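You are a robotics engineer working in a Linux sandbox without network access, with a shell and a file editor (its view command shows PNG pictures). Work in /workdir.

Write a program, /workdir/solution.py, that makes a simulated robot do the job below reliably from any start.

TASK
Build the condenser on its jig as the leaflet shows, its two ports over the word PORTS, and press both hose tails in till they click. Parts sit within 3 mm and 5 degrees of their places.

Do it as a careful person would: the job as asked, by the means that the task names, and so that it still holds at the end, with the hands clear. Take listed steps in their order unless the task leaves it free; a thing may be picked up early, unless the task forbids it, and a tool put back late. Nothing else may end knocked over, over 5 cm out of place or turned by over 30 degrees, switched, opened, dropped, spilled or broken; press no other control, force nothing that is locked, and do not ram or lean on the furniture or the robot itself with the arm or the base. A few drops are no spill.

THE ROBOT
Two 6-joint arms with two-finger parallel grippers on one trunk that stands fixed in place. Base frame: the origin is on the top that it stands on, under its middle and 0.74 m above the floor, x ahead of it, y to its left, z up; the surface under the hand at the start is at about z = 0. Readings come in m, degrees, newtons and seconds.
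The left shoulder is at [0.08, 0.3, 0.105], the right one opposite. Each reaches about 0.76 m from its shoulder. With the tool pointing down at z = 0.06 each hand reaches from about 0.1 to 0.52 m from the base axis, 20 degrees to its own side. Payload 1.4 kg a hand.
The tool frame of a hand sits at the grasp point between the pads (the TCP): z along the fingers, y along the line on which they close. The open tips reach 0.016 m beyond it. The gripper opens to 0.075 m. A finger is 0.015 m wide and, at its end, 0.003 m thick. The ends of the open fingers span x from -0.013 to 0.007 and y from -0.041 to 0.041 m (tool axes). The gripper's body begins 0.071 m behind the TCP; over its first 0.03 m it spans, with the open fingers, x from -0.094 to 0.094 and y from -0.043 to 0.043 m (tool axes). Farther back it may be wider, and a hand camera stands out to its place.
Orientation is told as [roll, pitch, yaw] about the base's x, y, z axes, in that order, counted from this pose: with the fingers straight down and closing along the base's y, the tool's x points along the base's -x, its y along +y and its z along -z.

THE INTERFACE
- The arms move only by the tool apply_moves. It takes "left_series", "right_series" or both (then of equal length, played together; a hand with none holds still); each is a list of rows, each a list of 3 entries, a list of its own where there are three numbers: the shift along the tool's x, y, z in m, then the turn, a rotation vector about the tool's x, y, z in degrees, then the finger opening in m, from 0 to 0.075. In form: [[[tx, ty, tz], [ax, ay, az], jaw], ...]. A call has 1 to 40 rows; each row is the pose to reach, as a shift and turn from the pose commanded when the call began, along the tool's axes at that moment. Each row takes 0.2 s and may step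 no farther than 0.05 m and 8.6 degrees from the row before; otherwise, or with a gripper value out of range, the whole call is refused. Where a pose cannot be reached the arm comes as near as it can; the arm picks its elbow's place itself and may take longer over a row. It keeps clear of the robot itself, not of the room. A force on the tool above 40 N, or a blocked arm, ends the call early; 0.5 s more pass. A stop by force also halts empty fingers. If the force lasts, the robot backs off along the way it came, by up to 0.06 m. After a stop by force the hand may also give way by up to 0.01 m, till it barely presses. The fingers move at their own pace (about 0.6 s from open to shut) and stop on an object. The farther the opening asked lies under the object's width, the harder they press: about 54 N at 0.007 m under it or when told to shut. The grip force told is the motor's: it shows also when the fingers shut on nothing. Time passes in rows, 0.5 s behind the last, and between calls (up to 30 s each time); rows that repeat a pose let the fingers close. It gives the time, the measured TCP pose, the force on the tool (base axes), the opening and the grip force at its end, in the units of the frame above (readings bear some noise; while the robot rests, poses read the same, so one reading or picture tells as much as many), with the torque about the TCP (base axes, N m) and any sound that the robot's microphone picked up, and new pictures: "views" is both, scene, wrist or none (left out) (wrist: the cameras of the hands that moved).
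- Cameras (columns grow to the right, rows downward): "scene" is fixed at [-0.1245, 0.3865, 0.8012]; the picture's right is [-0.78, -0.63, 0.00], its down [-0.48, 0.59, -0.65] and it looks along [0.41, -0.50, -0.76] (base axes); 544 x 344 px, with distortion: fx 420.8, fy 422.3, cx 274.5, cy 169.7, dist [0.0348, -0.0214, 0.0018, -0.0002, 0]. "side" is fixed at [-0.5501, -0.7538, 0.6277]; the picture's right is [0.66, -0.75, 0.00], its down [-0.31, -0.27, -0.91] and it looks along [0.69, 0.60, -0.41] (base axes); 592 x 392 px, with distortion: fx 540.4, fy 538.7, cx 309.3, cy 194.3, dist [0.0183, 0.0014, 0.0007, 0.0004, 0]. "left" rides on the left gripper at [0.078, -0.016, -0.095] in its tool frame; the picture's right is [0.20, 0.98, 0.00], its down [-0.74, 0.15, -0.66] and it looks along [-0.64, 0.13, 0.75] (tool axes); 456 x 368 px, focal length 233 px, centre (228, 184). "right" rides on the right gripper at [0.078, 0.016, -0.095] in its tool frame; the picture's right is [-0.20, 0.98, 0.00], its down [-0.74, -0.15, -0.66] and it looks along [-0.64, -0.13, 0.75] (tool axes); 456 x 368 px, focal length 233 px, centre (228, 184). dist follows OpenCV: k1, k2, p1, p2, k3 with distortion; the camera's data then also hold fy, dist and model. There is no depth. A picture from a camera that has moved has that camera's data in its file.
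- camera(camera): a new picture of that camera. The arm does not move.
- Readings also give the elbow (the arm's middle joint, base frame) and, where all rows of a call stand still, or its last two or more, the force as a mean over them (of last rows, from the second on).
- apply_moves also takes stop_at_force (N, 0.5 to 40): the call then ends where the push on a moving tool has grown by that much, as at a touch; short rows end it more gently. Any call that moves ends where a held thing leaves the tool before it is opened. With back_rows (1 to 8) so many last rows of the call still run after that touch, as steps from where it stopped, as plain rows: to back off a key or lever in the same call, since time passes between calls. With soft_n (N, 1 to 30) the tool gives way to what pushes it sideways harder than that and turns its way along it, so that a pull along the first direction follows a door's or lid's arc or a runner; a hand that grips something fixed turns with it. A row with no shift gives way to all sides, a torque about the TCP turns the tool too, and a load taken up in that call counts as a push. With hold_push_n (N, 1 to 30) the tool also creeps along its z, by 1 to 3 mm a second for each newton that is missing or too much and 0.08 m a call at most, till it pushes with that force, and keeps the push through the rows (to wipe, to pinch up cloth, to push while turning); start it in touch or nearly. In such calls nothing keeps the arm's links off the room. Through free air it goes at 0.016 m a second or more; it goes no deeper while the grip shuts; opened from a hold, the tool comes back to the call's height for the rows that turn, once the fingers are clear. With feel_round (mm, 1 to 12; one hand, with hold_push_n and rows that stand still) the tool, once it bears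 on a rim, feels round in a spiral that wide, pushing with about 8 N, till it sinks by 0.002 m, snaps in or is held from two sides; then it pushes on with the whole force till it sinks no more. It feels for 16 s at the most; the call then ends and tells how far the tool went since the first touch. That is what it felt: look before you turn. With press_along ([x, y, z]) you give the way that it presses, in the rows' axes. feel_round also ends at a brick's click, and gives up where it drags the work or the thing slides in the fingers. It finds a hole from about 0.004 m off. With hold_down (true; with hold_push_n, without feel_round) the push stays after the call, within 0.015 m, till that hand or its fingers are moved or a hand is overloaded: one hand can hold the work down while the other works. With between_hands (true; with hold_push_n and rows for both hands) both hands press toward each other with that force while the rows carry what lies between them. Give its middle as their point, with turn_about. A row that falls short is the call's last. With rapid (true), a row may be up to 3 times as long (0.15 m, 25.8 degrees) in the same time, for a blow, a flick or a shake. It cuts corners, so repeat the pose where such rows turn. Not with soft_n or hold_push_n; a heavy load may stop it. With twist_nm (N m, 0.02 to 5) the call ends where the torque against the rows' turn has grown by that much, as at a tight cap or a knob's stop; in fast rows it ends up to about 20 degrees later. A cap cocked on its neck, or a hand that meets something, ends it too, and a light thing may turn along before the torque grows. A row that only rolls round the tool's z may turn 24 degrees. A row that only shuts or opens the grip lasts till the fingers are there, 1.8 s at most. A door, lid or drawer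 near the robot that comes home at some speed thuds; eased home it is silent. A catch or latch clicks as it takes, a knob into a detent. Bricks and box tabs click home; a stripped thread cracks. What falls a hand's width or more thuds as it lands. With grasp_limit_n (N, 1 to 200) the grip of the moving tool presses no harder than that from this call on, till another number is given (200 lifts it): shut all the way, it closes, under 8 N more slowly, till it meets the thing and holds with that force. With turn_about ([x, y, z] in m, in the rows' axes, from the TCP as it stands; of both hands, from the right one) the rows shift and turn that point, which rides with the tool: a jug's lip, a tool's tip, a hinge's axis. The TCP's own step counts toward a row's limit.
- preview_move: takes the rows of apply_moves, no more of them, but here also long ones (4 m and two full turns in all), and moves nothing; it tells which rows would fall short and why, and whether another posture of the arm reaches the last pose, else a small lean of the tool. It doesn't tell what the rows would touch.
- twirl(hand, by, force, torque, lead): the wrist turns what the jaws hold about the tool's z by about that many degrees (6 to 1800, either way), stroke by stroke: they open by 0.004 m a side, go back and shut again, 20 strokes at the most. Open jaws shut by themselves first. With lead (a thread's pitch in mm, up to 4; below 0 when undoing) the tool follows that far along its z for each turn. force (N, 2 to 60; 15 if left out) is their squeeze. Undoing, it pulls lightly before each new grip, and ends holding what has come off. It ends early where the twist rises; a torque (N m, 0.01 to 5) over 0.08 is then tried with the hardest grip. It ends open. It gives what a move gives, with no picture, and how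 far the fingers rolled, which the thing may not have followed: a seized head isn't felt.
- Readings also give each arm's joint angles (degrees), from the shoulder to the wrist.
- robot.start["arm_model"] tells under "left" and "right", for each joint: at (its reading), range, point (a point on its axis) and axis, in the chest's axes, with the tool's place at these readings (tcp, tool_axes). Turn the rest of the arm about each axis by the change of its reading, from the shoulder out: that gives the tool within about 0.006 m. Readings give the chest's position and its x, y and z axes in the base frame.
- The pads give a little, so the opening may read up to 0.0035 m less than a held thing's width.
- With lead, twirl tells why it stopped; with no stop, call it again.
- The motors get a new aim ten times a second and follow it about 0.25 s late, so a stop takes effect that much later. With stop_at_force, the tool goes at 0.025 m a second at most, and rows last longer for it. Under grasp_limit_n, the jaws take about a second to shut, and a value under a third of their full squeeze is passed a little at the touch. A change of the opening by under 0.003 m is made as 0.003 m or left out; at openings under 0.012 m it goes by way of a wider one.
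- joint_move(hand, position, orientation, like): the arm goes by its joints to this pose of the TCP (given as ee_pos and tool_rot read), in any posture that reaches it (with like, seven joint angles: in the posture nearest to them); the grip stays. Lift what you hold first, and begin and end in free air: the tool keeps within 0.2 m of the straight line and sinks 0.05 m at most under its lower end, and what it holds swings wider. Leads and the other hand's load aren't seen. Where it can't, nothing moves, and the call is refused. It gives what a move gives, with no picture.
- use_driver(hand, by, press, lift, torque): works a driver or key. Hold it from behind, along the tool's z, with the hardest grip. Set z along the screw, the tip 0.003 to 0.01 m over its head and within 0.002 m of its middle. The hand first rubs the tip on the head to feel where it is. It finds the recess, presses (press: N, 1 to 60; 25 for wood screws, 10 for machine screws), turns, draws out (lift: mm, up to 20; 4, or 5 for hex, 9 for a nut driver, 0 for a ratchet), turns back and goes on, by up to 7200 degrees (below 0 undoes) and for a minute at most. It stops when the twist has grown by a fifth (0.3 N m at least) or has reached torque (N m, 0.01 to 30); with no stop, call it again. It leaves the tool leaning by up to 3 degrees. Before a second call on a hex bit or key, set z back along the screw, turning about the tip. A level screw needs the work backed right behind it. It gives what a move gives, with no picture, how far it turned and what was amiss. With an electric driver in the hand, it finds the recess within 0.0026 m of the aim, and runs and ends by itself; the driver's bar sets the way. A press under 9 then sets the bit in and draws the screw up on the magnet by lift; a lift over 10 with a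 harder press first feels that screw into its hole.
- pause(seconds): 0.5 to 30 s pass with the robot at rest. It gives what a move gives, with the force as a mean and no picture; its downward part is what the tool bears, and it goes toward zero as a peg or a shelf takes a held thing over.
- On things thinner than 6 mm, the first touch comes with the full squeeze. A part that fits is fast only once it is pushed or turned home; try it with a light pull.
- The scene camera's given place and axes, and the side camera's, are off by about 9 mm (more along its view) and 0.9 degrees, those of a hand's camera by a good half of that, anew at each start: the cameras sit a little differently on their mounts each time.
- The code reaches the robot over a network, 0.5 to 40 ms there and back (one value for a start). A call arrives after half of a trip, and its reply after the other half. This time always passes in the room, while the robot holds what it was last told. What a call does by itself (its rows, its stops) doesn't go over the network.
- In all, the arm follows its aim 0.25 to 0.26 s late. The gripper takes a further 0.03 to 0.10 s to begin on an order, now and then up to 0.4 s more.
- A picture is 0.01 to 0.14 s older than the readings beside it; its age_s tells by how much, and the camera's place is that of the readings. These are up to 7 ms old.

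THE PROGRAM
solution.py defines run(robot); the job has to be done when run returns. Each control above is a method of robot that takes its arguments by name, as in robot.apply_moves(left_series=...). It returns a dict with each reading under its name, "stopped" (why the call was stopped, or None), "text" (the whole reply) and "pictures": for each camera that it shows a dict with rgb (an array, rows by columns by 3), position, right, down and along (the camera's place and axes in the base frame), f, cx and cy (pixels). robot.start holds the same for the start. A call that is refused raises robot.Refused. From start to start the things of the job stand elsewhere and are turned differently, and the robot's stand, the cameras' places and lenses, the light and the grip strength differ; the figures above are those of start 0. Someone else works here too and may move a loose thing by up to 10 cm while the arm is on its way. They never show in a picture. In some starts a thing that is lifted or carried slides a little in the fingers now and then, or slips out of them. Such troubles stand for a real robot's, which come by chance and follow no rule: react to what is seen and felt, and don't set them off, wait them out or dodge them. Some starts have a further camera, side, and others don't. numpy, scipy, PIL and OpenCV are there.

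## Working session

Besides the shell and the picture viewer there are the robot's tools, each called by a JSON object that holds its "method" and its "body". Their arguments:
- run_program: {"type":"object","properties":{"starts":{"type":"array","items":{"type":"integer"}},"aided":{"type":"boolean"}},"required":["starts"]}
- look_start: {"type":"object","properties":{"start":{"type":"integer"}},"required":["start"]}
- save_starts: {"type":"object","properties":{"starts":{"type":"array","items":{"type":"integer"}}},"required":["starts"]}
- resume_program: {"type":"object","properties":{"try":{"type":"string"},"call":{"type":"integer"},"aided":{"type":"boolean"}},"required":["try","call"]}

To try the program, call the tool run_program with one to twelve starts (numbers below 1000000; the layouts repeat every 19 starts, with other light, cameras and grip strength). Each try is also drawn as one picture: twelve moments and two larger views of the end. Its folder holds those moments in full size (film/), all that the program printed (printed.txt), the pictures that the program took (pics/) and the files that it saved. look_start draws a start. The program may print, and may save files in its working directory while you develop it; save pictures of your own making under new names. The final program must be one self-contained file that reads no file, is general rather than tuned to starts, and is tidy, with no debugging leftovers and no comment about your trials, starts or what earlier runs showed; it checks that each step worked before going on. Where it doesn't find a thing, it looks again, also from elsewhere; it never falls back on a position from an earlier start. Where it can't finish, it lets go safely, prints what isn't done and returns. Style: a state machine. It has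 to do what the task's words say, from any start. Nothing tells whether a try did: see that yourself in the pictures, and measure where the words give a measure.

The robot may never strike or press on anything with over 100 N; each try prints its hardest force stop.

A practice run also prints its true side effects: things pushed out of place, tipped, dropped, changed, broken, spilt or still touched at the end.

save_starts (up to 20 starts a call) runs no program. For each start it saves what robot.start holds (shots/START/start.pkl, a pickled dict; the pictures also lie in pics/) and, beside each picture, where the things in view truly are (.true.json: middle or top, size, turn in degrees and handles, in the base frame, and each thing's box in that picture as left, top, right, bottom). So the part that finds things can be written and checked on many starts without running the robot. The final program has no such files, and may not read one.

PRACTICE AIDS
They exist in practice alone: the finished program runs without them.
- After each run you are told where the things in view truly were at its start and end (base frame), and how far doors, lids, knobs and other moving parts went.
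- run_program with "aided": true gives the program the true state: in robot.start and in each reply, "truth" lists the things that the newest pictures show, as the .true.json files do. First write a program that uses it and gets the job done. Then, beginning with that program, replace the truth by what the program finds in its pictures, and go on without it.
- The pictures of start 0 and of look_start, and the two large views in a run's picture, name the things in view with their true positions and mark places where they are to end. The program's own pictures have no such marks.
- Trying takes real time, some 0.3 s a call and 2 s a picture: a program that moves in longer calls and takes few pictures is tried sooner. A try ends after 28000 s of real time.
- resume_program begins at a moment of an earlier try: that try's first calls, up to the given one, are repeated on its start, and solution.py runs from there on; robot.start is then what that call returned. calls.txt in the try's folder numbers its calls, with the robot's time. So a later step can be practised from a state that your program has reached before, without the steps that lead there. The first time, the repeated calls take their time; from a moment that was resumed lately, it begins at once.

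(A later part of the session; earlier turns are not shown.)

```bash
cd /workdir && cat src/p0*.py src/p2*.py src/p3*.py
```

```text
"""Builds the tube condenser on its jig with two arms and their hand cameras.

The readings of the arms are off by degrees, so the program first calibrates
both arms against the room with their own cameras.  Every part is then found by
its colour, measured by fitting its outline, gripped, and aligned with its seat
while both hand cameras watch.  A state machine runs the steps of the leaflet,
checks each one and goes back where one fails.
"""
import contextlib
import heapq
import itertools
from collections import Counter
from functools import cached_property

import cv2
import numpy as np
from scipy import ndimage, sparse
from scipy.linalg import block_diag
from scipy.sparse.csgraph import connected_components
from scipy.spatial import ConvexHull, cKDTree
from scipy.spatial.transform import Rotation

MM = 0.001
DEG = np.pi / 180
EX, EY, EZ = np.eye(3)


class Trouble(Exception):
    """A step did not work; the state machine decides how to go on."""


class NoWay(Trouble):
    """An arm has not moved, since no free way was found for it."""


# ---------------------------------------------------------------- geometry

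def unit(v):
    return v / np.maximum(np.linalg.norm(v, axis=-1, keepdims=True), 1e-12)


def wrap(angle, period=2 * np.pi):
    return (angle + period / 2) % period - period / 2


def turn(vector):
    """Rotation matrices for rotation vectors."""
    vector = np.asarray(vector, float)
    return Rotation.from_rotvec(vector.reshape(-1, 3)).as_matrix().reshape(vector.shape + (3,))


def pose(place=(0, 0, 0), axes=np.eye(3)):
    place, axes = np.asarray(place, float), np.asarray(axes, float)
    out = np.zeros(np.broadcast_shapes(place.shape[:-1], axes.shape[:-2]) + (4, 4))
    out[..., :3, :3], out[..., :3, 3], out[..., 3, 3] = axes, place, 1
    return out


def spin(angle, axis=EZ):
    return pose(axes=turn(np.multiply.outer(angle, axis)))


def inverse(frame):
    axes = np.swapaxes(frame[..., :3, :3], -1, -2)
    return pose(-(axes @ frame[..., :3, 3:])[..., 0], axes)


def carry(frame, points):
    """Points given in a frame, told in the frame's parent."""
    return points @ np.swapaxes(frame[..., :3, :3], -1, -2) + (
        frame[..., None, :3, 3] if np.ndim(points) > 1 else frame[..., :3, 3])


def offset(frame, origin):
    """Shift and rotation vector (parent's axes) that take origin to frame."""
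    return np.r_[frame[:3, 3] - origin[:3, 3],
                 Rotation.from_matrix(frame[:3, :3] @ origin[:3, :3].T).as_rotvec()]


def nudged(frame, step):
    """The frame shifted and turned about its own origin, in its parent's axes."""
    step = np.asarray(step, float)
    return pose(frame[..., :3, 3] + step[..., :3], turn(step[..., 3:]) @ frame[..., :3, :3])


def shifted(frame, shift):
    return pose(shift) @ frame


def squared(axes):
    left, _, right = np.linalg.svd(axes)
    return left @ right


def heading(vector):
    return np.arctan2(vector[1], vector[0])


def angle_about(axis, start, end):
    return np.arctan2(np.cross(start, end) @ axis,
                      np.sum(start * end, -1) - (start @ axis) * (end @ axis))


def freedom(shift, tilt, axes=np.eye(3)):
    """Columns that span how far a body may be shifted and turned along some axes."""
    return np.kron(np.eye(2), axes) * np.r_[np.broadcast_to(shift, 3), np.broadcast_to(tilt, 3)]


def about(twists, lever):
    """The same twists, told at a point that lies a lever away."""
    return np.r_[twists[:3] + np.cross(twists[3:].T, lever).T, twists[3:]]


def pointing(azimuth, tilt, roll=0.0):
    """Tool pose that leans from straight down toward an azimuth.

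    With a positive tilt the hand's camera is below the fingers, with a negative
    one it is above them and the fingers point the other way."""
    return spin(azimuth) @ spin(np.pi - np.asarray(tilt), EY) @ spin(roll)


# ------------------------------------------------------------------- parts

def mm(*values):
    return np.array(values, float) * MM


CORNERS = np.array([(1, 1), (-1, 1), (-1, -1), (1, -1)])
PINS = CORNERS * 10.3 * MM
PEGS = mm(-72, -24, 24, 72)
PORTS = [pose(z * EZ) @ spin(90 * DEG, EY) for z in mm(28, 78)]
TAILS_MIDDLE = mm(59, 0, 53)      # between the hose tails, in the jacket's frame
HEXAGON = [(11 * np.cos(a), 11 * np.sin(a), z) for a in np.arange(30, 360, 60) * DEG for z in (0, 14.2)]
LABEL = Block.box(mm(39.5, 55.5), mm(-30, 30), mm(11.4, 11.7))

# Things stand on their origin.  The jacket's ports and the jig's label lie along x.
# A hose tail's origin is at its shoulder, and z points to its barbed end.
MODELS = {
    "tube": [pipe(*mm(8, 7, 0, 120))],
    "collar": [pipe(*mm(29, 27.5, 0, 31)),
               Lathe(mm((0, 14), (27.5, 14), (27.5, 17), (0, 17)), rims=mm((27.4, 14), (27.4, 17)),
                     holes=[(x, y, 8.5 * MM) for x, y in PINS])],
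    "jacket": [pipe(*mm(27, 25.3, 0, 106))] + [pipe(*mm(8.3, 7, 26, 47), port) for port in PORTS],
    "cone": [Lathe(mm((27, 0), (27, 22), (12, 48)), rims=mm((27, 0))),
             Lathe(mm((12, 48), (12, 66), (10.6, 66), (10.6, 48)), rims=mm((12, 66), (10.6, 66)))],
    "tail": [Block(mm(*HEXAGON)), Lathe(mm((0, -11.3), (6, -11.3), (6, 0))),
             Lathe(mm((5.9, 14.2), (5.9, 29.5), (5.2, 35.5), (0, 35.5)),
                   rims=mm((3.8, 35.5), (5.2, 35.5), (5.9, 14.2)))],
    "board": [Block.box(mm(-100, 100), mm(-30, 30), mm(0, 16))],
    "peg": [Lathe(mm((6, 0), (6, 25), (0, 25)))],
    "jig": [Block.box(mm(-60, 60), mm(-65, 65), mm(0, 11.5)), LABEL] + [
        Lathe(mm((8, 12), (8, 22), (6.9, 22), (6.9, 74), (4.1, 82), (0, 82)), pose((x, y, 0)),
              rims=mm((8, 12), (8, 22), (4.1, 82))) for x, y in PINS],
    "leaflet": [Block([(x, y, z) for y in mm(-210, 210) for x, z in mm((-97, 0), (56, 265), (97, 0))])],
}
COPPER = ("tube", "collar", "jacket", "cone")
COLOURED = COPPER + ("tail", "board", "peg")
LYING = pose(mm(12, 0, 9.5)) @ spin(-90 * DEG, EY)      # a hose tail on a flat of its hexagon
# Parts that look the same when they are turned end for end.
FLIPS = {kind: pose(length * MM * EZ) @ spin(np.pi, EX)
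         for kind, length in (("tube", 120), ("collar", 31), ("jacket", 106))}
# The angles from upright at which parts come to rest, and how they may then be rolled.
SLOPES = {"tube": [90, 0, 180], "collar": [0, 180, 90], "jacket": [0, 180, 90],
          "cone": [0, 90, 108.8], "tail": [90]}
ROLLS = {"tube": range(0, 360, 10), "collar": range(0, 360, 2), "jacket": [-65.5, 65.5],
         "cone": range(0, 360, 10), "tail": range(0, 360, 60)}
SPINS = {"collar": range(0, 90, 15)}      # about its axis, which only a close look tells apart


def part(kind, frame=np.eye(4)):
    return Body(kind, MODELS[kind], frame)


def rest_on_table(body):
    """Where a part is found nearly at rest on the table, sets it right there."""
    rested, middle = body.at(body.frame), MODELS[body.kind][0].ball[0] * EZ

    def settle(angles, angle, reach, axis):
        miss = min(wrap(np.array(angles) * DEG - angle), key=abs)
        if abs(miss) < reach:
            centre = pose(carry(rested.frame, middle))
            rested.frame = centre @ spin(miss, axis) @ inverse(centre) @ rested.frame

    axis = body.frame[:3, 2]
    settle(SLOPES[body.kind], np.arccos(np.clip(axis[2], -1, 1)), 4 * DEG, unit(np.cross(EZ, axis)))
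    x, y, z = rested.frame[2, :3]
    if abs(z) < 0.01 or abs(z) < 0.5 and body.kind == "cone":
        settle(ROLLS[body.kind], np.arctan2(y, -x), 31 * DEG, rested.frame[:3, 2])
    gap = rested.skin()[:, 2].min()
    if abs(gap) < 6 * MM:
        body.frame = shifted(rested.frame, -gap * EZ)
# -------------------------------------------------------------------- arms

JOINTS = [0, 1, 3, 4, 5, 6]
OPEN = 0.075
ROLL_AXIS = np.array([-0.044, 0, 0])      # a point on the wrist's roll axis, tool frame
# A finger's sections: height along the tool, its back edge, its thickness.
FINGER = np.array([(16, -4, 3), (0, -17, 6), (-20, -40, 13), (-35, -61, 20),
                   (-45, -95, 24), (-56, -95, 25)]) * MM
# Masses (kg) of the links beyond the shoulder, and how the joints give (rad per N m).
LINK_MASSES = np.array([1.1, 0.7, 0.45, 0.4, 0.65])
JOINT_GIVE = np.array([0, 0.08, 0.05, 0.16, 0.62, 0.1]) * DEG
BASE_PLAY = 0.14 * DEG
# How far each joint lags behind its command: without load, and per N m.
LAG = np.array([0.33, 0.15, 0.15, 0.35, 0.38, 0.38]) * DEG
LAG_PER_LOAD = 0.1 * DEG
SOFTNESS = np.array([0.85, 0.95, 0.95, 5.2, 5.6, 7.5]) * DEG      # how far a command must lead for 1 N m


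def hand_solids(opening):
    """The gripper without its camera, in the tool frame."""
    solids = [Block.box((-0.094, 0.005), (-0.043, 0.043), (-0.082, -0.066))]
    for side, rack in ((1, (-0.04, 0.005)), (-1, (-0.094, -0.048))):
        pad = side * opening / 2
        for sections in zip(FINGER, FINGER[1:]):
            solids.append(Block([(x, pad + side * y, z) for z, back, thick in sections
                                 for x in (back, 0.005) for y in (0, thick)]))
        solids.append(Block.box((-0.094, 0.005), (pad, pad + side * 0.025), (-0.066, -0.056)))
        solids.append(Block.box(rack, (pad, pad - side * 0.04), (-0.066, -0.056)))
    return solids


class Chain:
    """The ideal joints of one arm, as the start's arm model gives them."""

    def __init__(self, model, chest):
        self.home = np.array(model["at"])[JOINTS] * DEG
        self.limits = np.array(model["range"])[JOINTS] * DEG
        self.points = np.array(model["point"])[JOINTS] + chest
        self.axes = unit(np.array(model["axis"])[JOINTS])
        self.home_tool = pose(model["tcp"] + chest, squared(np.array(model["tool_axes"]).T))
        self.wrist = self.points[5] + self.axes[5] * ((self.points[4] - self.points[5]) @ self.axes[5])

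    def links(self, q):
        """How each link has moved from its place at the start: (..., 6, 4, 4)."""
        axes = turn((q - self.home)[..., None] * self.axes)
        moves = pose(self.points - (axes @ self.points[..., None])[..., 0], axes)
        for joint in range(1, 6):
            moves[..., joint, :, :] = moves[..., joint - 1, :, :] @ moves[..., joint, :, :]
        return moves

    def tool(self, q):
        return self.links(q)[..., 5, :, :] @ self.home_tool

    def hinges(self, q):
        """A point on each joint's axis, and the axis."""
        links = self.links(q)
        return ((links[..., :3, :3] @ self.points[..., None])[..., 0] + links[..., :3, 3],
                (links[..., :3, :3] @ self.axes[..., None])[..., 0])

    def solve(self, tool):
        """Joint angles for tool poses; NaN too far out, or with the wrist over the foot."""
        upright, pitch, _, _, yaw, roll = self.axes
        foot, shoulder, elbow, knuckle = self.points[:4]
        move = tool @ inverse(self.home_tool)
        wrist = carry(move, self.wrist)
        swing = angle_about(upright, self.wrist - foot, wrist - foot)
        unswing = turn(-np.multiply.outer(swing, upright))
        axes = unswing @ move[..., :3, :3]
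        wrist = foot + (unswing @ (wrist - foot)[..., None])[..., 0]
        lever = pitch @ np.cross(yaw, roll)
        side = np.arcsin(np.clip(axes @ roll @ pitch / lever, -1, 1)) - np.arctan(pitch @ roll / lever)
        sideways = turn(np.multiply.outer(side, yaw))
        dip = angle_about(pitch, sideways @ roll, axes @ roll)
        dipped = turn(np.multiply.outer(dip, pitch))
        twist = angle_about(roll, yaw, np.swapaxes(dipped @ sideways, -1, -2) @ axes @ yaw)
        reach = wrist - dipped @ (self.wrist - knuckle) - shoulder
        upper, fore = elbow - shoulder, knuckle - elbow
        cosine = (np.sum(reach ** 2, -1) - upper @ upper - fore @ fore) / (
            2 * np.linalg.norm(upper) * np.linalg.norm(fore))
        fold = np.arccos(np.clip(cosine, -1, 1)) - angle_about(pitch, upper, fore)
        lift = angle_about(pitch, upper + turn(np.multiply.outer(fold, pitch)) @ fore, reach)
        q = wrap(self.home + np.stack([swing, lift, fold, dip - lift - fold, side, twist], -1))
        steady = np.hypot(*np.moveaxis(wrist - foot, -1, 0)[:2]) > 0.045
        return np.where(((np.abs(cosine) < 1) & steady)[..., None], q, np.nan)

    def outreach(self, q):
        """How far the wrist stands out in front of the foot's axis."""
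        return carry(self.links(q * (np.arange(6) > 0))[..., 5, :, :], self.wrist)[..., 0] - self.points[0, 0]

    def slack(self, q):
        """Distance to the nearest joint limit."""
        return np.nan_to_num(np.minimum(q - self.limits[:, 0], self.limits[:, 1] - q).min(-1), nan=-1)

    def weight(self, q):
        """Torque of the arm's own weight on each joint."""
        points, axes = self.hinges(q)
        hand = carry(self.tool(q), np.array([-0.035, 0, -0.09]))
        centres = np.stack([points[..., 1:3, :].mean(-2), points[..., 2:4, :].mean(-2),
                            points[..., 4, :], points[..., 5, :], hand], -2)
        moments = np.cross(centres[..., None, :, :] - points[..., None, :], -9.81 * EZ)
        borne = LINK_MASSES * (np.arange(1, 6) >= np.arange(6)[:, None])
        return np.sum(np.sum(moments * borne[..., None], -2) * axes, -1)


class Arm:
    """One arm: where it truly is, what room it takes, and how it is driven.

    Joint angles q are always as the motors read them; poses are true ones."""

    def __init__(self, robot, side):
        self.robot, self.side = robot, side
        self.chain = Chain(robot.start["arm_model"][side], np.array(robot.start["chest position"]))
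        self.base, self.zero, self.give, self.play = np.eye(4), np.zeros(6), JOINT_GIVE.copy(), 0.0
        self.q, self.clicked = self.chain.home.copy(), False
        self.read(robot.start)
        self.command, self.jaw, self.load = self.q.copy(), OPEN, None
        self.told_mount = inverse(self.chain.tool(self.q)) @ told_pose(robot.start["pictures"][side])
        self.mount = self.told_mount.copy()
        self.shapes, self.other = {}, None

    # Where it is.

    def read(self, reply):
        def told(name):
            return reply[f"{self.side}_{name}"]
        axes = Rotation.from_euler("xyz", told("tool_rot"), degrees=True).as_matrix()
        q = self.chain.solve(pose(told("ee_pos"), axes @ np.diag([-1.0, 1, -1])))
        coarse = np.array(told("joint angles"))[JOINTS] * DEG
        q = q if np.all(np.abs(q - coarse) < 0.5 * DEG) else coarse
        self.play = np.clip(self.play - (q[0] - self.q[0]), -BASE_PLAY, BASE_PLAY)
        self.q, self.width, self.force = q, told("grip_width"), np.array(told("force"))
        self.reply = reply
        self.clicked |= any(sound in reply["text"] for sound in ("snap", "click"))

    def bent(self, q):
        return q + self.zero + self.give * self.chain.weight(q)

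    def true_joints(self):
        return self.bent(self.q) + self.play * np.eye(6)[0]

    @property
    def tool(self):
        return self.base @ self.chain.tool(self.true_joints())

    def solve(self, tool):
        """Readings that put the tool truly at these poses; NaN out of reach."""
        q = self.chain.solve(inverse(self.base) @ tool)
        guess = np.nan_to_num(q) - self.zero
        return q - (self.bent(guess) - guess)

    # What room it takes.

    def shape(self, opening):
        """The hand's solids and points on them, in the tool frame."""
        key = round(opening * 500)
        if key not in self.shapes:
            solids = hand_solids(key / 500)
            lens = self.told_mount
            cube = Block.box((-0.013, 0.013), (-0.013, 0.013), (-0.024, 0.0))
            stalk = np.linspace(ROLL_AXIS - 0.103 * EZ, lens[:3, 3] - 0.01 * lens[:3, 2], 18)
            skin = np.concatenate([solid.filling() for solid in solids]
                                  + [carry(lens, cube.filling()), stalk + 5 * MM * EZ])
            skin = skin[np.unique((skin / (5 * MM)).round(), axis=0, return_index=True)[1]]
            tips = [solid.skin for solid in solids if solid.corners[:, 2].max() > -1 * MM]
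            self.shapes[key] = solids, np.concatenate([skin] + tips)
        return self.shapes[key]

    def hand(self):
        return Body("hand", self.shape(self.width)[0], self.tool)

    def balls(self, q):
        """Centres (..., n, 3) and radii of spheres that cover the arm up to the gripper."""
        q = self.bent(q)
        points, axes = self.chain.hinges(q)
        shoulder, elbow, knuckle, motor = np.moveaxis(points[..., 1:5, :], -2, 0)
        tool = self.chain.tool(q)
        wrist = carry(self.chain.links(q)[..., 5, :, :], self.chain.wrist)
        bend = elbow + 0.05 * np.cross(unit(knuckle - elbow), axes[..., 2, :])
        balls = [(shoulder + k / 4 * (elbow - shoulder), 0.05) for k in range(5)]
        balls += [(bend + k / 5 * (knuckle - bend), 0.045) for k in range(6)]
        balls += [(wrist + 0.065 * unit(motor - wrist), 0.042), (wrist, 0.04)]
        balls += [(carry(tool, ROLL_AXIS + z * EZ), 0.035) for z in (-0.13, -0.1)]
        centres, radii = zip(*balls)
        return carry(self.base, np.stack(centres, -2)), np.array(radii)

    def cloud(self, q, opening, load):
        """Points (..., n, 3) on the hand and its load (a body in the tool frame)."""
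        skin = self.shape(opening)[1]
        if load is not None:
            skin = np.concatenate([skin, load.skin()])
        return carry(self.base @ self.chain.tool(self.bent(q)), skin)

    # How it is driven.

    def drive(self, waypoints, **options):
        """Commands these joint angles, one a row; tells whether all were played."""
        for first in range(0, len(waypoints), 40):
            batch = np.asarray(waypoints[first:first + 40])
            steps = inverse(self.chain.tool(self.command)) @ self.chain.tool(batch)
            turns = Rotation.from_matrix(steps[:, :3, :3]).as_rotvec(degrees=True)
            rows = [[step[:3, 3].tolist(), vector.tolist(), self.jaw] for step, vector in zip(steps, turns)]
            try:
                self.read(self.robot.apply_moves(**{self.side + "_series": rows}, **options))
            except self.robot.Refused as refusal:
                raise Trouble(f"a move was refused: {refusal}") from None
            stopped = self.reply["stopped"] or "hand out of reach" in self.reply["text"]
            self.command = (self.q if stopped else batch[-1]).copy()
            if self.load and self.width < 5 * MM:
                kind, self.load = self.load.kind, None
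                raise Trouble(f"the {kind} has slipped out of the fingers")
            if stopped:
                return False
        return True

    def lag(self):
        return LAG + LAG_PER_LOAD * np.abs(self.chain.weight(self.q))

    def sweep(self, goal):
        """Goes by the joints through free air, easing in and out."""
        slip = self.lag() + 0.6 * DEG
        self.command = self.q + np.clip(self.command - self.q, -slip, slip)
        tools = self.chain.tool(np.linspace(self.command, goal, 21))
        steps = np.array([offset(b, a) for a, b in zip(tools, tools[1:])])
        rows = 20 * max(np.linalg.norm(steps[:, :3], axis=1).max() / 0.027,
                        np.linalg.norm(steps[:, 3:], axis=1).max() / (5 * DEG))
        ease = (1 - np.cos(np.linspace(0, np.pi, int(rows) + 3)[1:, None])) / 2
        if not self.drive(self.command + ease * (goal - self.command)):
            raise Trouble(f"the {self.side} arm was stopped on its way")

    def follow(self, tools, **options):
        """Takes the tool through poses, one a row; the command leads by the joints' lag.

        Returns how far the joints end up from their goal."""
        way = self.solve(tools)
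        if self.chain.slack(way).min() < 0.3 * DEG:
            raise Trouble(f"the {self.side} arm cannot reach")
        lag = self.lag()
        lead, command = np.clip(self.command - self.q, -lag, lag), []
        for goal, move in zip(way, np.diff(way, axis=0, prepend=[self.q])):
            lead = lead + np.minimum(np.abs(move) / (0.15 * DEG), 1) * (np.sign(move) * lag - lead)
            command.append(goal + lead)
        low, high = self.chain.limits.T
        if not self.drive(np.clip(command, low + 0.3 * DEG, high - 0.3 * DEG), **options):
            raise Trouble(f"the {self.side} arm was stopped")
        return self.q + self.play * np.eye(6)[0] - way[-1]

    def glide(self, tool, pace=0.01):
        """Goes straight to a pose through free air, and learns by how much its commands miss."""
        step = offset(tool, self.tool)
        rows = int(max(np.linalg.norm(step[:3]) / pace, np.linalg.norm(step[3:]) / (4 * DEG))) + 2
        miss = self.follow(nudged(self.tool, np.linspace(0, 1, rows + 1)[1:, None] * step))
        self.command = self.command + 0.5 * np.clip(miss, -1 * DEG, 1 * DEG)

    def settle(self, tool, near=1.2 * MM):
        """Glides to a pose, and again while it is not near enough."""
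        for attempt in range(4):
            self.glide(tool)
            miss = np.linalg.norm(offset(tool, self.tool)[:3])
            note("    settle", attempt, miss / MM) if miss > 4 * MM else None
            if miss < near:
                break
            if attempt > 1 and miss > 7 * MM:
                raise Trouble(f"the {self.side} hand is held back")

    def push(self, tool, force, point):
        """Holds a pose and pushes from there with a force that acts at a point."""
        goal = self.solve(tool)
        points, axes = self.chain.hinges(self.bent(goal))
        torques = np.cross(axes @ self.base[:3, :3].T, point - carry(self.base, points)) @ force
        low, high = self.chain.limits.T
        command = np.clip(goal + SOFTNESS * torques, low + 0.3 * DEG, high - 0.3 * DEG)
        rows = int(np.abs(command - self.command).max() / (3 * DEG)) + 2
        return self.drive(np.r_[np.linspace(self.command, command, rows)[1:], [command] * 3])

    def grip(self, opening, **options):
        self.jaw = float(np.clip(opening, 0, OPEN))
        self.drive([self.command] * 5, **options)

    def look(self):
        """A picture taken at rest."""
        self.drive([self.command], views="wrist")
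        return View(self, self.reply["pictures"][self.side])


def told_pose(picture):
    return pose(picture["position"], squared(np.c_[picture["right"], picture["down"], picture["along"]]))
```

```bash
cd /workdir && grep -n "" runs/034_start43/log.txt | cut -c1-200 | awk '/jacket right|jacket left/{f=1} f' | head -130
```

```text
285:the jacket right (80 40) 0.8 True
286:> reach 322 1063
287:  route 1 2
288:  route 1 2
289:  seen [0.07 255] [2.21 3.27 0.18 0.08 0.05 6.44]
290:** trouble: the jacket is not where it was
291:> recover 327 1078
292:  withdraw [-0.71 -0.71 0] 0 58
293:  withdraw [-0.71 -0.71 0] 0 58
294:> survey 327 1079
295:  route 1 1
296:  route 1 1
297:  route 1 1
298:  route 1 2
299:  route 1 1
300:  route 1 1
301:  route 1 1
302:  route 1 1
303:  route 1 1
304:  route 1 1
305:  route 1 1
306:  route 1 2
307:  route 1 2
308:  route 1 1
309:  route 1 1
310:  route 1 1
311:  route 1 2
312:  route 1 1
313:  route 1 1
314:  route 1 2
315:  route 1 2
316:  route 1 2
317:  route 1 1
318:  route 1 1
319:  route 1 1
320:  route 1 1
321:  route 1 1
322:> study 385 1204
323:standing leaflet (0.4 0.02)
324:standing board (0.54)
325:pegs (0 0 0 0)
326:standing jacket (0.46 0.11 0.09)
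327:standing cone (0.54 0.25)
328:standing collar (0.41 0.41 0.34)
329:standing tail (0.36 0.36 0.21 0.2)
330:found ((board 0.62) (jacket 0.53) (cone 0.6) (collar 0.45) (tail 0.42) (tail 0.4))
331:> choose 385 1243
332:the jacket right (94 40) 1.1 True
333:> reach 385 1245
334:  route 1 1
335:  seen [0.5 207] [1.1 0.97 0.81 0.07 -0.42 0.78]
336:  route 1 1
337:  seen [0.54 323] [0.39 0.31 0.84 0.03 -0.11 -0.3]
338:  seen [0.53 429] [-0.53 -0.51 0.74 0.02 0.21 -0.13]
339:> take 396 1265
340:  width 53.1
341:> bring 398 1268
342:  grip 0.45 [1.08 -0.11 -1.15 0.14 0.15 0.48] 
343:  place 0.4
344:  route 1 2
345:  grip 0.45 [-0.07 -0.12 0.06 0.16 -0.15 0.07] 
346:> insert 403 1283
347:  fall 0
348:  route 1 1
349:  grip 0.44 [-0.22 -0.16 0.58 0.29 -0.2 0.16] 
350:  held ([0.51 434] [0.65 153]) (0.43 0.7 0.5 0.47 0.43 0.46) [-0.12 -0.15 0.43 0.27 -0.08 0.17] 
351:  miss [5.32 6.23 123.02 1.7 -1.42 -0.38]
352:    settle 0 4.84
353:  grip 0.45 [-0.22 -0.08 0.32 0.05 -0.07 -0.19] 
354:  held ([0.5 432] [0.56 175]) (0.43 0.72 0 0.47 0.43 0.46) [-0.14 0 0.18 0 -0.14 -0.02] 
355:  miss [0.83 1.54 118.04 0.45 -0.01 -0.08]
356:  grip 0.42 [-0.01 0.01 -0.01 -0.02 0.02 -0.04] 
357:  held ([0.5 435] [0.54 178]) (0.44 0.82 0 0.44 0.44 0.45) [0.11 0.01 -0.15 -0.05 0.06 -0.03] 
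358:  miss [1.02 0.51 116.16 0.14 -0.2 0.11]
359:  stir 106 0.98 -> [-0.63 0.69 105.34 0.1 0.21 0.07] [0.4 0.8 -1.8]
360:  stir 93.34 1 -> [-0.71 0.5 93.75 0.16 0.09 0.19] [0.4 1.2 -1.3]
361:  stir 81.75 1 -> [-0.91 -0.41 83.38 -0.2 0.32 0.38] [-0.4 -0.2 -2]
362:  stir 71.38 1 -> [-1.29 1.14 69.5 0.32 0.08 0.1] [-0.4 1 -1.6]
363:  stir 57.5 1 -> [-1.87 0.72 57.87 0.17 0.2 0.06] [0 0.4 -2.4]
364:  stir 45.87 1 -> [-0.76 0.03 44.88 0.15 -0.11 0.28] [0.6 0.8 -1.6]
365:  stir 32.88 1 -> [-2.2 -0.17 32.47 0.24 -0.01 0.16] [1.1 1.8 -1.8]
366:  stir 20.47 1 -> [-2.15 0.01 18.29 0.37 -0.23 0.27] [-1.1 -0.5 -2.9]
367:  route 1 2
368:  grip 0.44 [-0.85 -0.36 0.95 0.33 0.05 -0.1] 
369:  held ([0.45 434] [0.63 216]) (0.39 0 0 0.13 0.12 0.47) [0.36 -0.1 -0.37 0.05 0.18 -0.02] 
370:  miss [-1.74 -0.58 17.99 -0.06 0.07 -0.21]
371:  grip 0.45 [-1.04 -0.13 1.16 0.24 -0.08 0.05] 
372:  held ([0.45 433] [0.63 216]) (0.39 0 0 0.03 0.06 0.45) [0.08 0.08 -0.19 -0.07 0.07 -0.03] 
373:  miss [-1.07 -0.06 18.1 -0.09 0.01 -0.17]
374:  stir 7 0.98 -> [-0.78 1.07 5.76 0.28 -0.13 0] [0.3 0.6 -1.9]
375:  stir -1 1 -> [-1.23 0.31 0.31 0.14 -0.02 0.2] [0.8 0 -1.8]
376:> release 436 1383
377:  withdraw [0.76 -0.01 0.65] 56 25
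378:> verify 438 1387
379:  in seat ((0.48 0) (0.43 0))
380:  seated 0.48 [0.52 -0.35 0.18 -0.4 -0.16 0.51]
381:> choose 440 1392
382:> choose 440 1392
383:the lower hose tail right (9 -78) 3 True
384:> reach 440 1395
385:  route 1 1
386:  route 1 2
387:  seen [0.52 115] [0.01 -0.11 0.48 0.03 -0.06 0.03]
388:  route 1 2
389:  seen [0.52 141] [-0.03 0.27 1.45 0 -0.07 -0.18]
390:    settle 0 4.05
391:  seen [0.5 179] [-0.69 -1.06 1.63 -0.07 0.03 -0.3]
392:> take 455 1420
393:  width 20.6
394:> bring 457 1425
395:  grip 0.36 [-0.58 -0.59 0.2 0.89 0 0.16] 
396:  place 1
397:  route 1 4
398:  grip 0.3 [-0.64 -0.19 0.79 0.38 -0.09 0.25] 
399:> insert 464 1452
400:  fall 0
401:  route 1 1
402:  grip 0.3 [-0.67 -0.2 1.19 1.27 0.25 -0.17] 
403:  held ([0.4 157] [0.3 94]) (0.4 0.41 0.58 0.62 0.56 0.46 0.41) [-0.43 -0.13 0.65 1.22 0.13 -0.13] [0.23 0.32 -0.04 0.47 0.08 0.21]
404:  miss [6.73 0.79 28.95 1 -0.68 0]
405:  grip 0.31 [-0.16 -0.16 0.25 0.59 -0.12 0.09] 
406:  held ([0.37 158] [0.36 92]) (0.38 0.36 0.52 0.62 0.55 0.45 0.43) [-0.17 -0.07 -0.05 0.25 -0.59 -0.01] [0.34 0.68 -0.09 0.73 0.06 0.4]
407:  miss [0.83 0.37 20.4 0.98 -0.32 0]
408:  grip 0.29 [0.05 -0.1 0.14 0.99 0.41 0] 
409:  held ([0.36 158] [0.35 92]) (0.37 0.35 0.61 0.66 0.57 0.41 0.42) [0.11 0.04 -0.18 0.44 0.19 -0.06] [0.2 0.89 -0.04 0.7 0.02 0.96]
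410:  miss [0.14 -0.59 15.64 0.24 -0.3 0]
411:  stir 4.3 0.98 -> [0.4 -0.06 3.63 0 0.31 0] [-1.3 0.3 0.2]
412:> press 476 1513
413:  stir 0 1 -> [0.12 0.1 1.24 0.02 -0.13 0] [-1.8 -0.4 -1.4]
414:  push 6 [-5.5 0.5 -1.8] [-0.4 0.77 -1.52 0.95 -0.32 0] False
```

```bash
cd /workdir && grep -n "" runs/034_start43/log.txt | cut -c1-220 | grep -v " route " | sed -n '/^414:/,$p' | head -150
```

```text
414:  push 6 [-5.5 0.5 -1.8] [-0.4 0.77 -1.52 0.95 -0.32 0] False
415:  push 9 [-9.2 -0.7 -1.6] [-0.63 0.9 -2.36 1.14 -0.02 0] False
416:  push 12 [-12 -0.6 -0.4] [-1.21 1.06 -3.7 1.34 -0.02 0] False
417:  push 15 [-14.1 0 -1.9] [-1.67 1.4 -4.54 1.42 0.38 0] False
418:  push 18 [-17.6 -0.3 -2.3] [-1.88 1.53 -5.46 1.52 0.48 0] False
419:  push 21 [-20 -0.5 -3.4] [-2.2 1.77 -6.49 1.61 0.67 0] False
420:  push 24 [-24.3 0.1 -2.8] [-2.38 2.33 -8.16 2.04 0.33 0] True
421:> straighten 485 1535
422:  aside 0.9 [-0.03 0.04 0.49 0.28 0.49 0.67] ([0.42 369] [0.31 211])
423:  aside 0.71 [-0.23 -0.13 0.29 0.45 0.08 0.16] ([0.4 366] [0.34 222])
424:> release 490 1550
425:  withdraw [0 -1 0] 48 25
426:> verify 492 1556
428:  in seat ((0.34 0))
429:  seated 0.34 [-0.09 0.02 0.27 0.98 0.15 -0.21]
430:> choose 496 1570
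431:> choose 496 1570
432:the upper hose tail right (7 -90) 1.7 False
433:> reach 496 1573
436:  seen [0.54 117] [-1.22 0.39 0.61 0 -0.02 0.28]
438:  seen [0.51 142] [0.69 -0.24 0.37 0 -0.03 -0.13]
439:  seen [0.5 186] [-0.44 0.14 2 -0.06 0.08 -0.12]
440:> take 507 1592
441:  width 20.6
442:> put_down 509 1596
443:  grip 0.38 [-0.43 -0.57 0.87 0.49 0.91 0.06] 
444:  put down [0.17 0.1 0.01] [0.82 -0.57 0] 1.85 0
446:  grip 0.39 [-0.72 -0.2 0.89 -0.01 0.92 0.18] 
447:  withdraw [0.02 0.01 1] 48 25
448:> choose 520 1652
449:the upper hose tail left (7 90) 2.2 True
450:> reach 520 1655
453:  seen [0.53 107] [-0.7 3.25 0.37 -0.01 0.01 0.1]
455:  seen [0.53 130] [0.39 -0.54 1.24 0 0.06 0.11]
456:  seen [0.5 170] [-0.51 -0.17 1.66 0.07 0.07 0.06]
457:> take 530 1679
458:  width 20.6
459:> bring 532 1684
460:  grip 0.46 [-0.73 0.3 1.01 -0.49 0.46 -0.3] 
461:  place 0.6
463:  grip 0.39 [-0.14 0.01 0.15 0.29 -0.47 0.43] 
464:> insert 538 1709
465:  fall 0
467:  grip 0.35 [0.74 -0.14 -1.02 0.85 -0.01 0.65] 
468:  held ([0.46 152] [0.34 96]) (0.38 0.17 0 0 0.12 0.43 0.49 0.53) [1.04 -0.21 -1.53 0.66 0 0.65] [-0.01 -0.13 0.29 0.5 0.13 0.07]
469:  miss [9.4 -1.25 31.32 0.32 0.29 0]
470:  grip 0.39 [-0.07 0.11 0.28 -0.17 0.47 0.19] 
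471:  held ([0.47 148] [0.42 81]) (0.38 0.13 0 0.04 0.19 0.44 0.48 0.51) [0.29 0.03 -0.27 -0.38 0.35 0.11] [0.03 -0.18 0.25 0.28 0.22 0.13]
472:  miss [-0.23 -0.33 19.18 -0.38 0.15 0]
473:  grip 0.41 [-0.65 0.14 1.02 0.02 -0.4 0.1] 
474:  held ([0.46 134] [0.48 109]) (0.4 0.09 0 0.01 0.12 0.42 0.48 0.54) [-0.17 0.04 0.28 -0.13 -0.43 0.07] [0.14 -0.15 0.33 0.22 0.32 0.05]
475:  miss [-2.77 0.71 14.76 0.42 0.11 0]
476:  grip 0.43 [0.01 -0.02 -0.15 0.12 0.2 0.02] 
477:  held ([0.46 139] [0.46 100]) (0.4 0.07 0 0.58 0.62 0.47 0.48 0.51) [0.57 -0.11 -0.99 -0.48 0.24 -0.05] [0.15 -0.14 0.02 0.32 0.19 0.12]
478:  miss [1.05 0.48 16 0.17 -0.08 0]
479:  grip 0.42 [-0.9 0.13 1.53 0.76 -0.19 -0.02] 
480:  held ([0.45 136] [0.5 110]) (0.4 0.1 0 0.66 0.63 0.46 0.5 0.51) [0.11 -0.07 -0.05 0.34 -0.09 -0.08] [0.12 -0.14 0 0.26 0.21 0.14]
481:  miss [0.51 0.03 14.85 0.01 -0.41 0]
482:  stir 4.3 0.98 -> [0.35 0.63 5.26 0.53 -0.07 0] [-0.7 1.9 -0.7]
483:> press 563 1795
484:  stir 0 1 -> [0.01 0.41 1.45 0.52 0.04 0] [-1.3 1.6 0.2]
485:  push 6 [-5.2 -0.2 -0.7] [-2.28 -1.4 -4.3 -0.68 0.43 0] False
486:  push 9 [-9.8 0.8 1.5] [-2.39 -1.62 -5.44 -0.98 0.43 0] False
487:  push 12 [-11.5 1.2 -0.5] [-2.4 -2.14 -6.99 -1.18 0.43 0] False
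488:  push 15 [-14.6 -0.9 0.5] [-2.74 -2.36 -8.11 -1.38 0.53 0] False
489:  push 18 [-17.5 0.6 -0.4] [-2.99 -3.19 -9.26 -1.69 0.62 0] False
490:  push 21 [-21.2 -0.6 -1] [-2.89 -3.3 -10.69 -1.89 0.62 0] False
491:  push 24 [-24.6 -1.2 0.1] [-2.95 -3.93 -12.35 -2.28 0.22 0] True
492:> straighten 572 1827
493:  aside 5.14 [-0.09 0.17 1.38 0.02 0.33 5.17] ([0.12 267] [0.15 155] [0.24 149])
494:  aside 0.72 [0.07 0.1 0.31 0.4 0.18 0.44] ([0.1 266] [0.17 159] [0.15 142])
495:> release 577 1843
496:  withdraw [0 1 0] 40 25
497:> verify 579 1850
498:  in seat ((0.2 1))
499:  seated 0.2 [-0.61 0.74 0.05 0.41 0.49 -0.07]
500:** trouble: the upper hose tail is not seen in its seat
501:> recover 581 1854
502:  withdraw [-0.71 -0.71 0] 0 58
503:  withdraw [0 0 1] 24 58
504:> survey 582 1856
532:> study 642 1997
533:standing leaflet (0.41 0.03)
534:standing board (0.56)
535:pegs (0 0 0 0)
536:standing cone (0.53 0.22)
537:standing collar (0.39 0.39 0.34)
538:standing tail ()
539:  in seat ((0 0) (0.01 2) (0.01 14))
540:fallen tail ((0.21 [291.46 -96.61 108.37] [-1 -0.06 0.02] -0.58) (0.02 [313.33 -606.12 187.47] [-0.06 -0.99 -0.14] 0.3) (0.07 [321.49 -631.55 187.43] [-0.16 0.99 -0.01] 0.7))
541:found ((board 0.62) (cone 0.6) (collar 0.44))
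542:> choose 642 2031
543:** trouble: the upper hose tail is not found
544:> recover 642 2031
545:  withdraw [-0.71 -0.71 0] 0 58
546:  withdraw [-0.71 -0.71 0] 0 58
547:> survey 642 2032
572:> study 692 2135
573:standing leaflet (0.38 0.04)
574:standing board (0.56)
575:pegs (0 0 0 0)
576:standing cone (0.52 0.1)
577:standing collar (0.41 0.41 0.35)
578:standing tail (0 0)
579:  in seat ((0.06 -1) (0.01 2) (-0.02 10))
580:fallen tail ((0.27 [290.39 -100.91 108.64] [-1 0.08 -0.01] 0.68) (0.02 [258.49 -104.22 64.36] [0.78 0.14 -0.61] 0.42))
581:found ((board 0.63) (cone 0.57) (collar 0.44) (tail 0.32))
582:> choose 692 2174
583:> choose 692 2174
584:the upper collar right (22 -33) 2.6 True
585:> reach 692 2176
587:  seen [0.6 354] [1.36 -1.65 3 0.19 -0.09 0.15]
589:  seen [0.55 434] [0.53 -0.49 0.46 0.29 -0.18 0.13]
590:  seen [0.41 562] [-0.68 0.54 -0.29 0.33 0.55 -0.63]
591:> take 705 2207
592:  width 57.4
593:> bring 707 2210
594:  grip 0.42 [-0.53 -0.26 0.65 -0.38 -0.72 0.81] 
595:  place 1.2
597:  grip 0.42 [-0.12 -0.16 0.06 0.31 -0.49 -0.43] 
598:> insert 712 2221
599:  fall 0
601:  grip 0.37 [-0.32 -0.2 0.12 0.18 -0.79 -0.31] 
602:  held ([0.43 563] [0.04 71]) (0.46 0.22 0.33 0.29 0.36 0 0.49 0 0.04) [-0.31 -0.18 0.11 0.17 -0.79 -0.35] 
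603:  miss [3.93 -1.97 33.03 -1.06 -1.47 0.29]
604:  grip 0.38 [0.19 0.1 -0.1 -0.08 0.39 -0.13] 
605:  held ([0.44 562] [0.04 73]) (0.53 0.13 0.34 0.34 0.13 0 0.5 0 0.04) [0.16 0.07 -0.08 -0.06 0.35 -0.02] 
606:  miss [0.01 -0.2 28.91 0.08 0.23 -0.04]
607:  stir 19 1 -> [-0.02 -0.75 20.68 -0.11 0.14 0.21] [0.2 0.4 -0.6]
608:  grip 0.37 [-0.75 -0.36 0.54 0.55 -0.74 0.47] 
609:  held ([0.44 562] [0.32 141]) (0.55 0.24 0.3 0.35 0.32 0 0.44 0 0.06) [0.11 -0.19 0.09 0.57 0.38 -0.02] 
610:  miss [-1.23 0.6 17.47 -0.21 0.88 0.08]
611:  grip 0.38 [-0.71 -0.25 0.35 0.54 -0.92 0.28] 
612:  held ([0.44 563] [0.37 142]) (0.52 0.27 0.34 0.3 0.33 0 0.48 0 0.09) [-0.2 0.17 0.04 -0.37 -0.4 -0.46] 
613:  miss [-0.89 -1.24 16.9 0.16 -0.32 0.19]
614:  grip 0.36 [-0.82 -0.23 0.4 0.64 -1.05 0.32] 
615:  held ([0.45 562] [0.26 138]) (0.52 0.33 0.33 0.31 0.35 0 0.46 0 0.06) [-0.04 -0.08 -0.04 0.4 -0.12 0.12] 
616:  miss [0.64 -0.17 17.09 -0.54 0.23 0.01]
617:  stir 7 0.98 -> [-0.75 0.15 7.8 0.18 0.35 0.2] [-0.1 1.9 -0.8]
618:  grip 0.39 [-2.51 -1.08 2.13 -1.1 -0.12 1.33] 
619:  held ([0.42 566] [0.28 139]) (0.53 0.41 0.33 0.3 0.34 0 0.55 0 0.07) [0.32 -0.13 0.04 0.82 0.87 -0.33] 
620:  miss [-0.67 0.33 12.77 0.24 1.45 0.86]
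621:  grip 0.39 [-1.61 -1.11 2.5 -0.25 1.81 0.25] 
622:  held ([0.41 550] [0.51 136]) (0.51 0.28 0.31 0.35 0.33 0 0.54 0 0.08) [-1 -0.93 2 -0.57 2.35 0.46] 
623:  miss [-1.59 -0.45 9.98 1.83 1.7 -0.68]
624:  grip 0.35 [-1.04 -0.51 2.11 1.27 -0.05 -1.08] 
625:  held ([0.41 549] [0.24 136]) (0.47 0.33 0.32 0.23 0.24 0 0.58 0 0.04) [0.23 -0.08 0.15 0.92 0.66 -1.3] 
626:  miss [0.26 0.1 11.63 0.49 0.53 1.73]
627:  grip 0.34 [0.43 0.57 -0.47 -0.85 0.33 -0.13] 
628:  held ([0.41 554] [0.14 130]) (0.44 0.27 0.28 0.28 0.23 0 0.59 0.01 0.07) [0.53 0.53 -0.41 -0.45 0.58 -0.37] 
```

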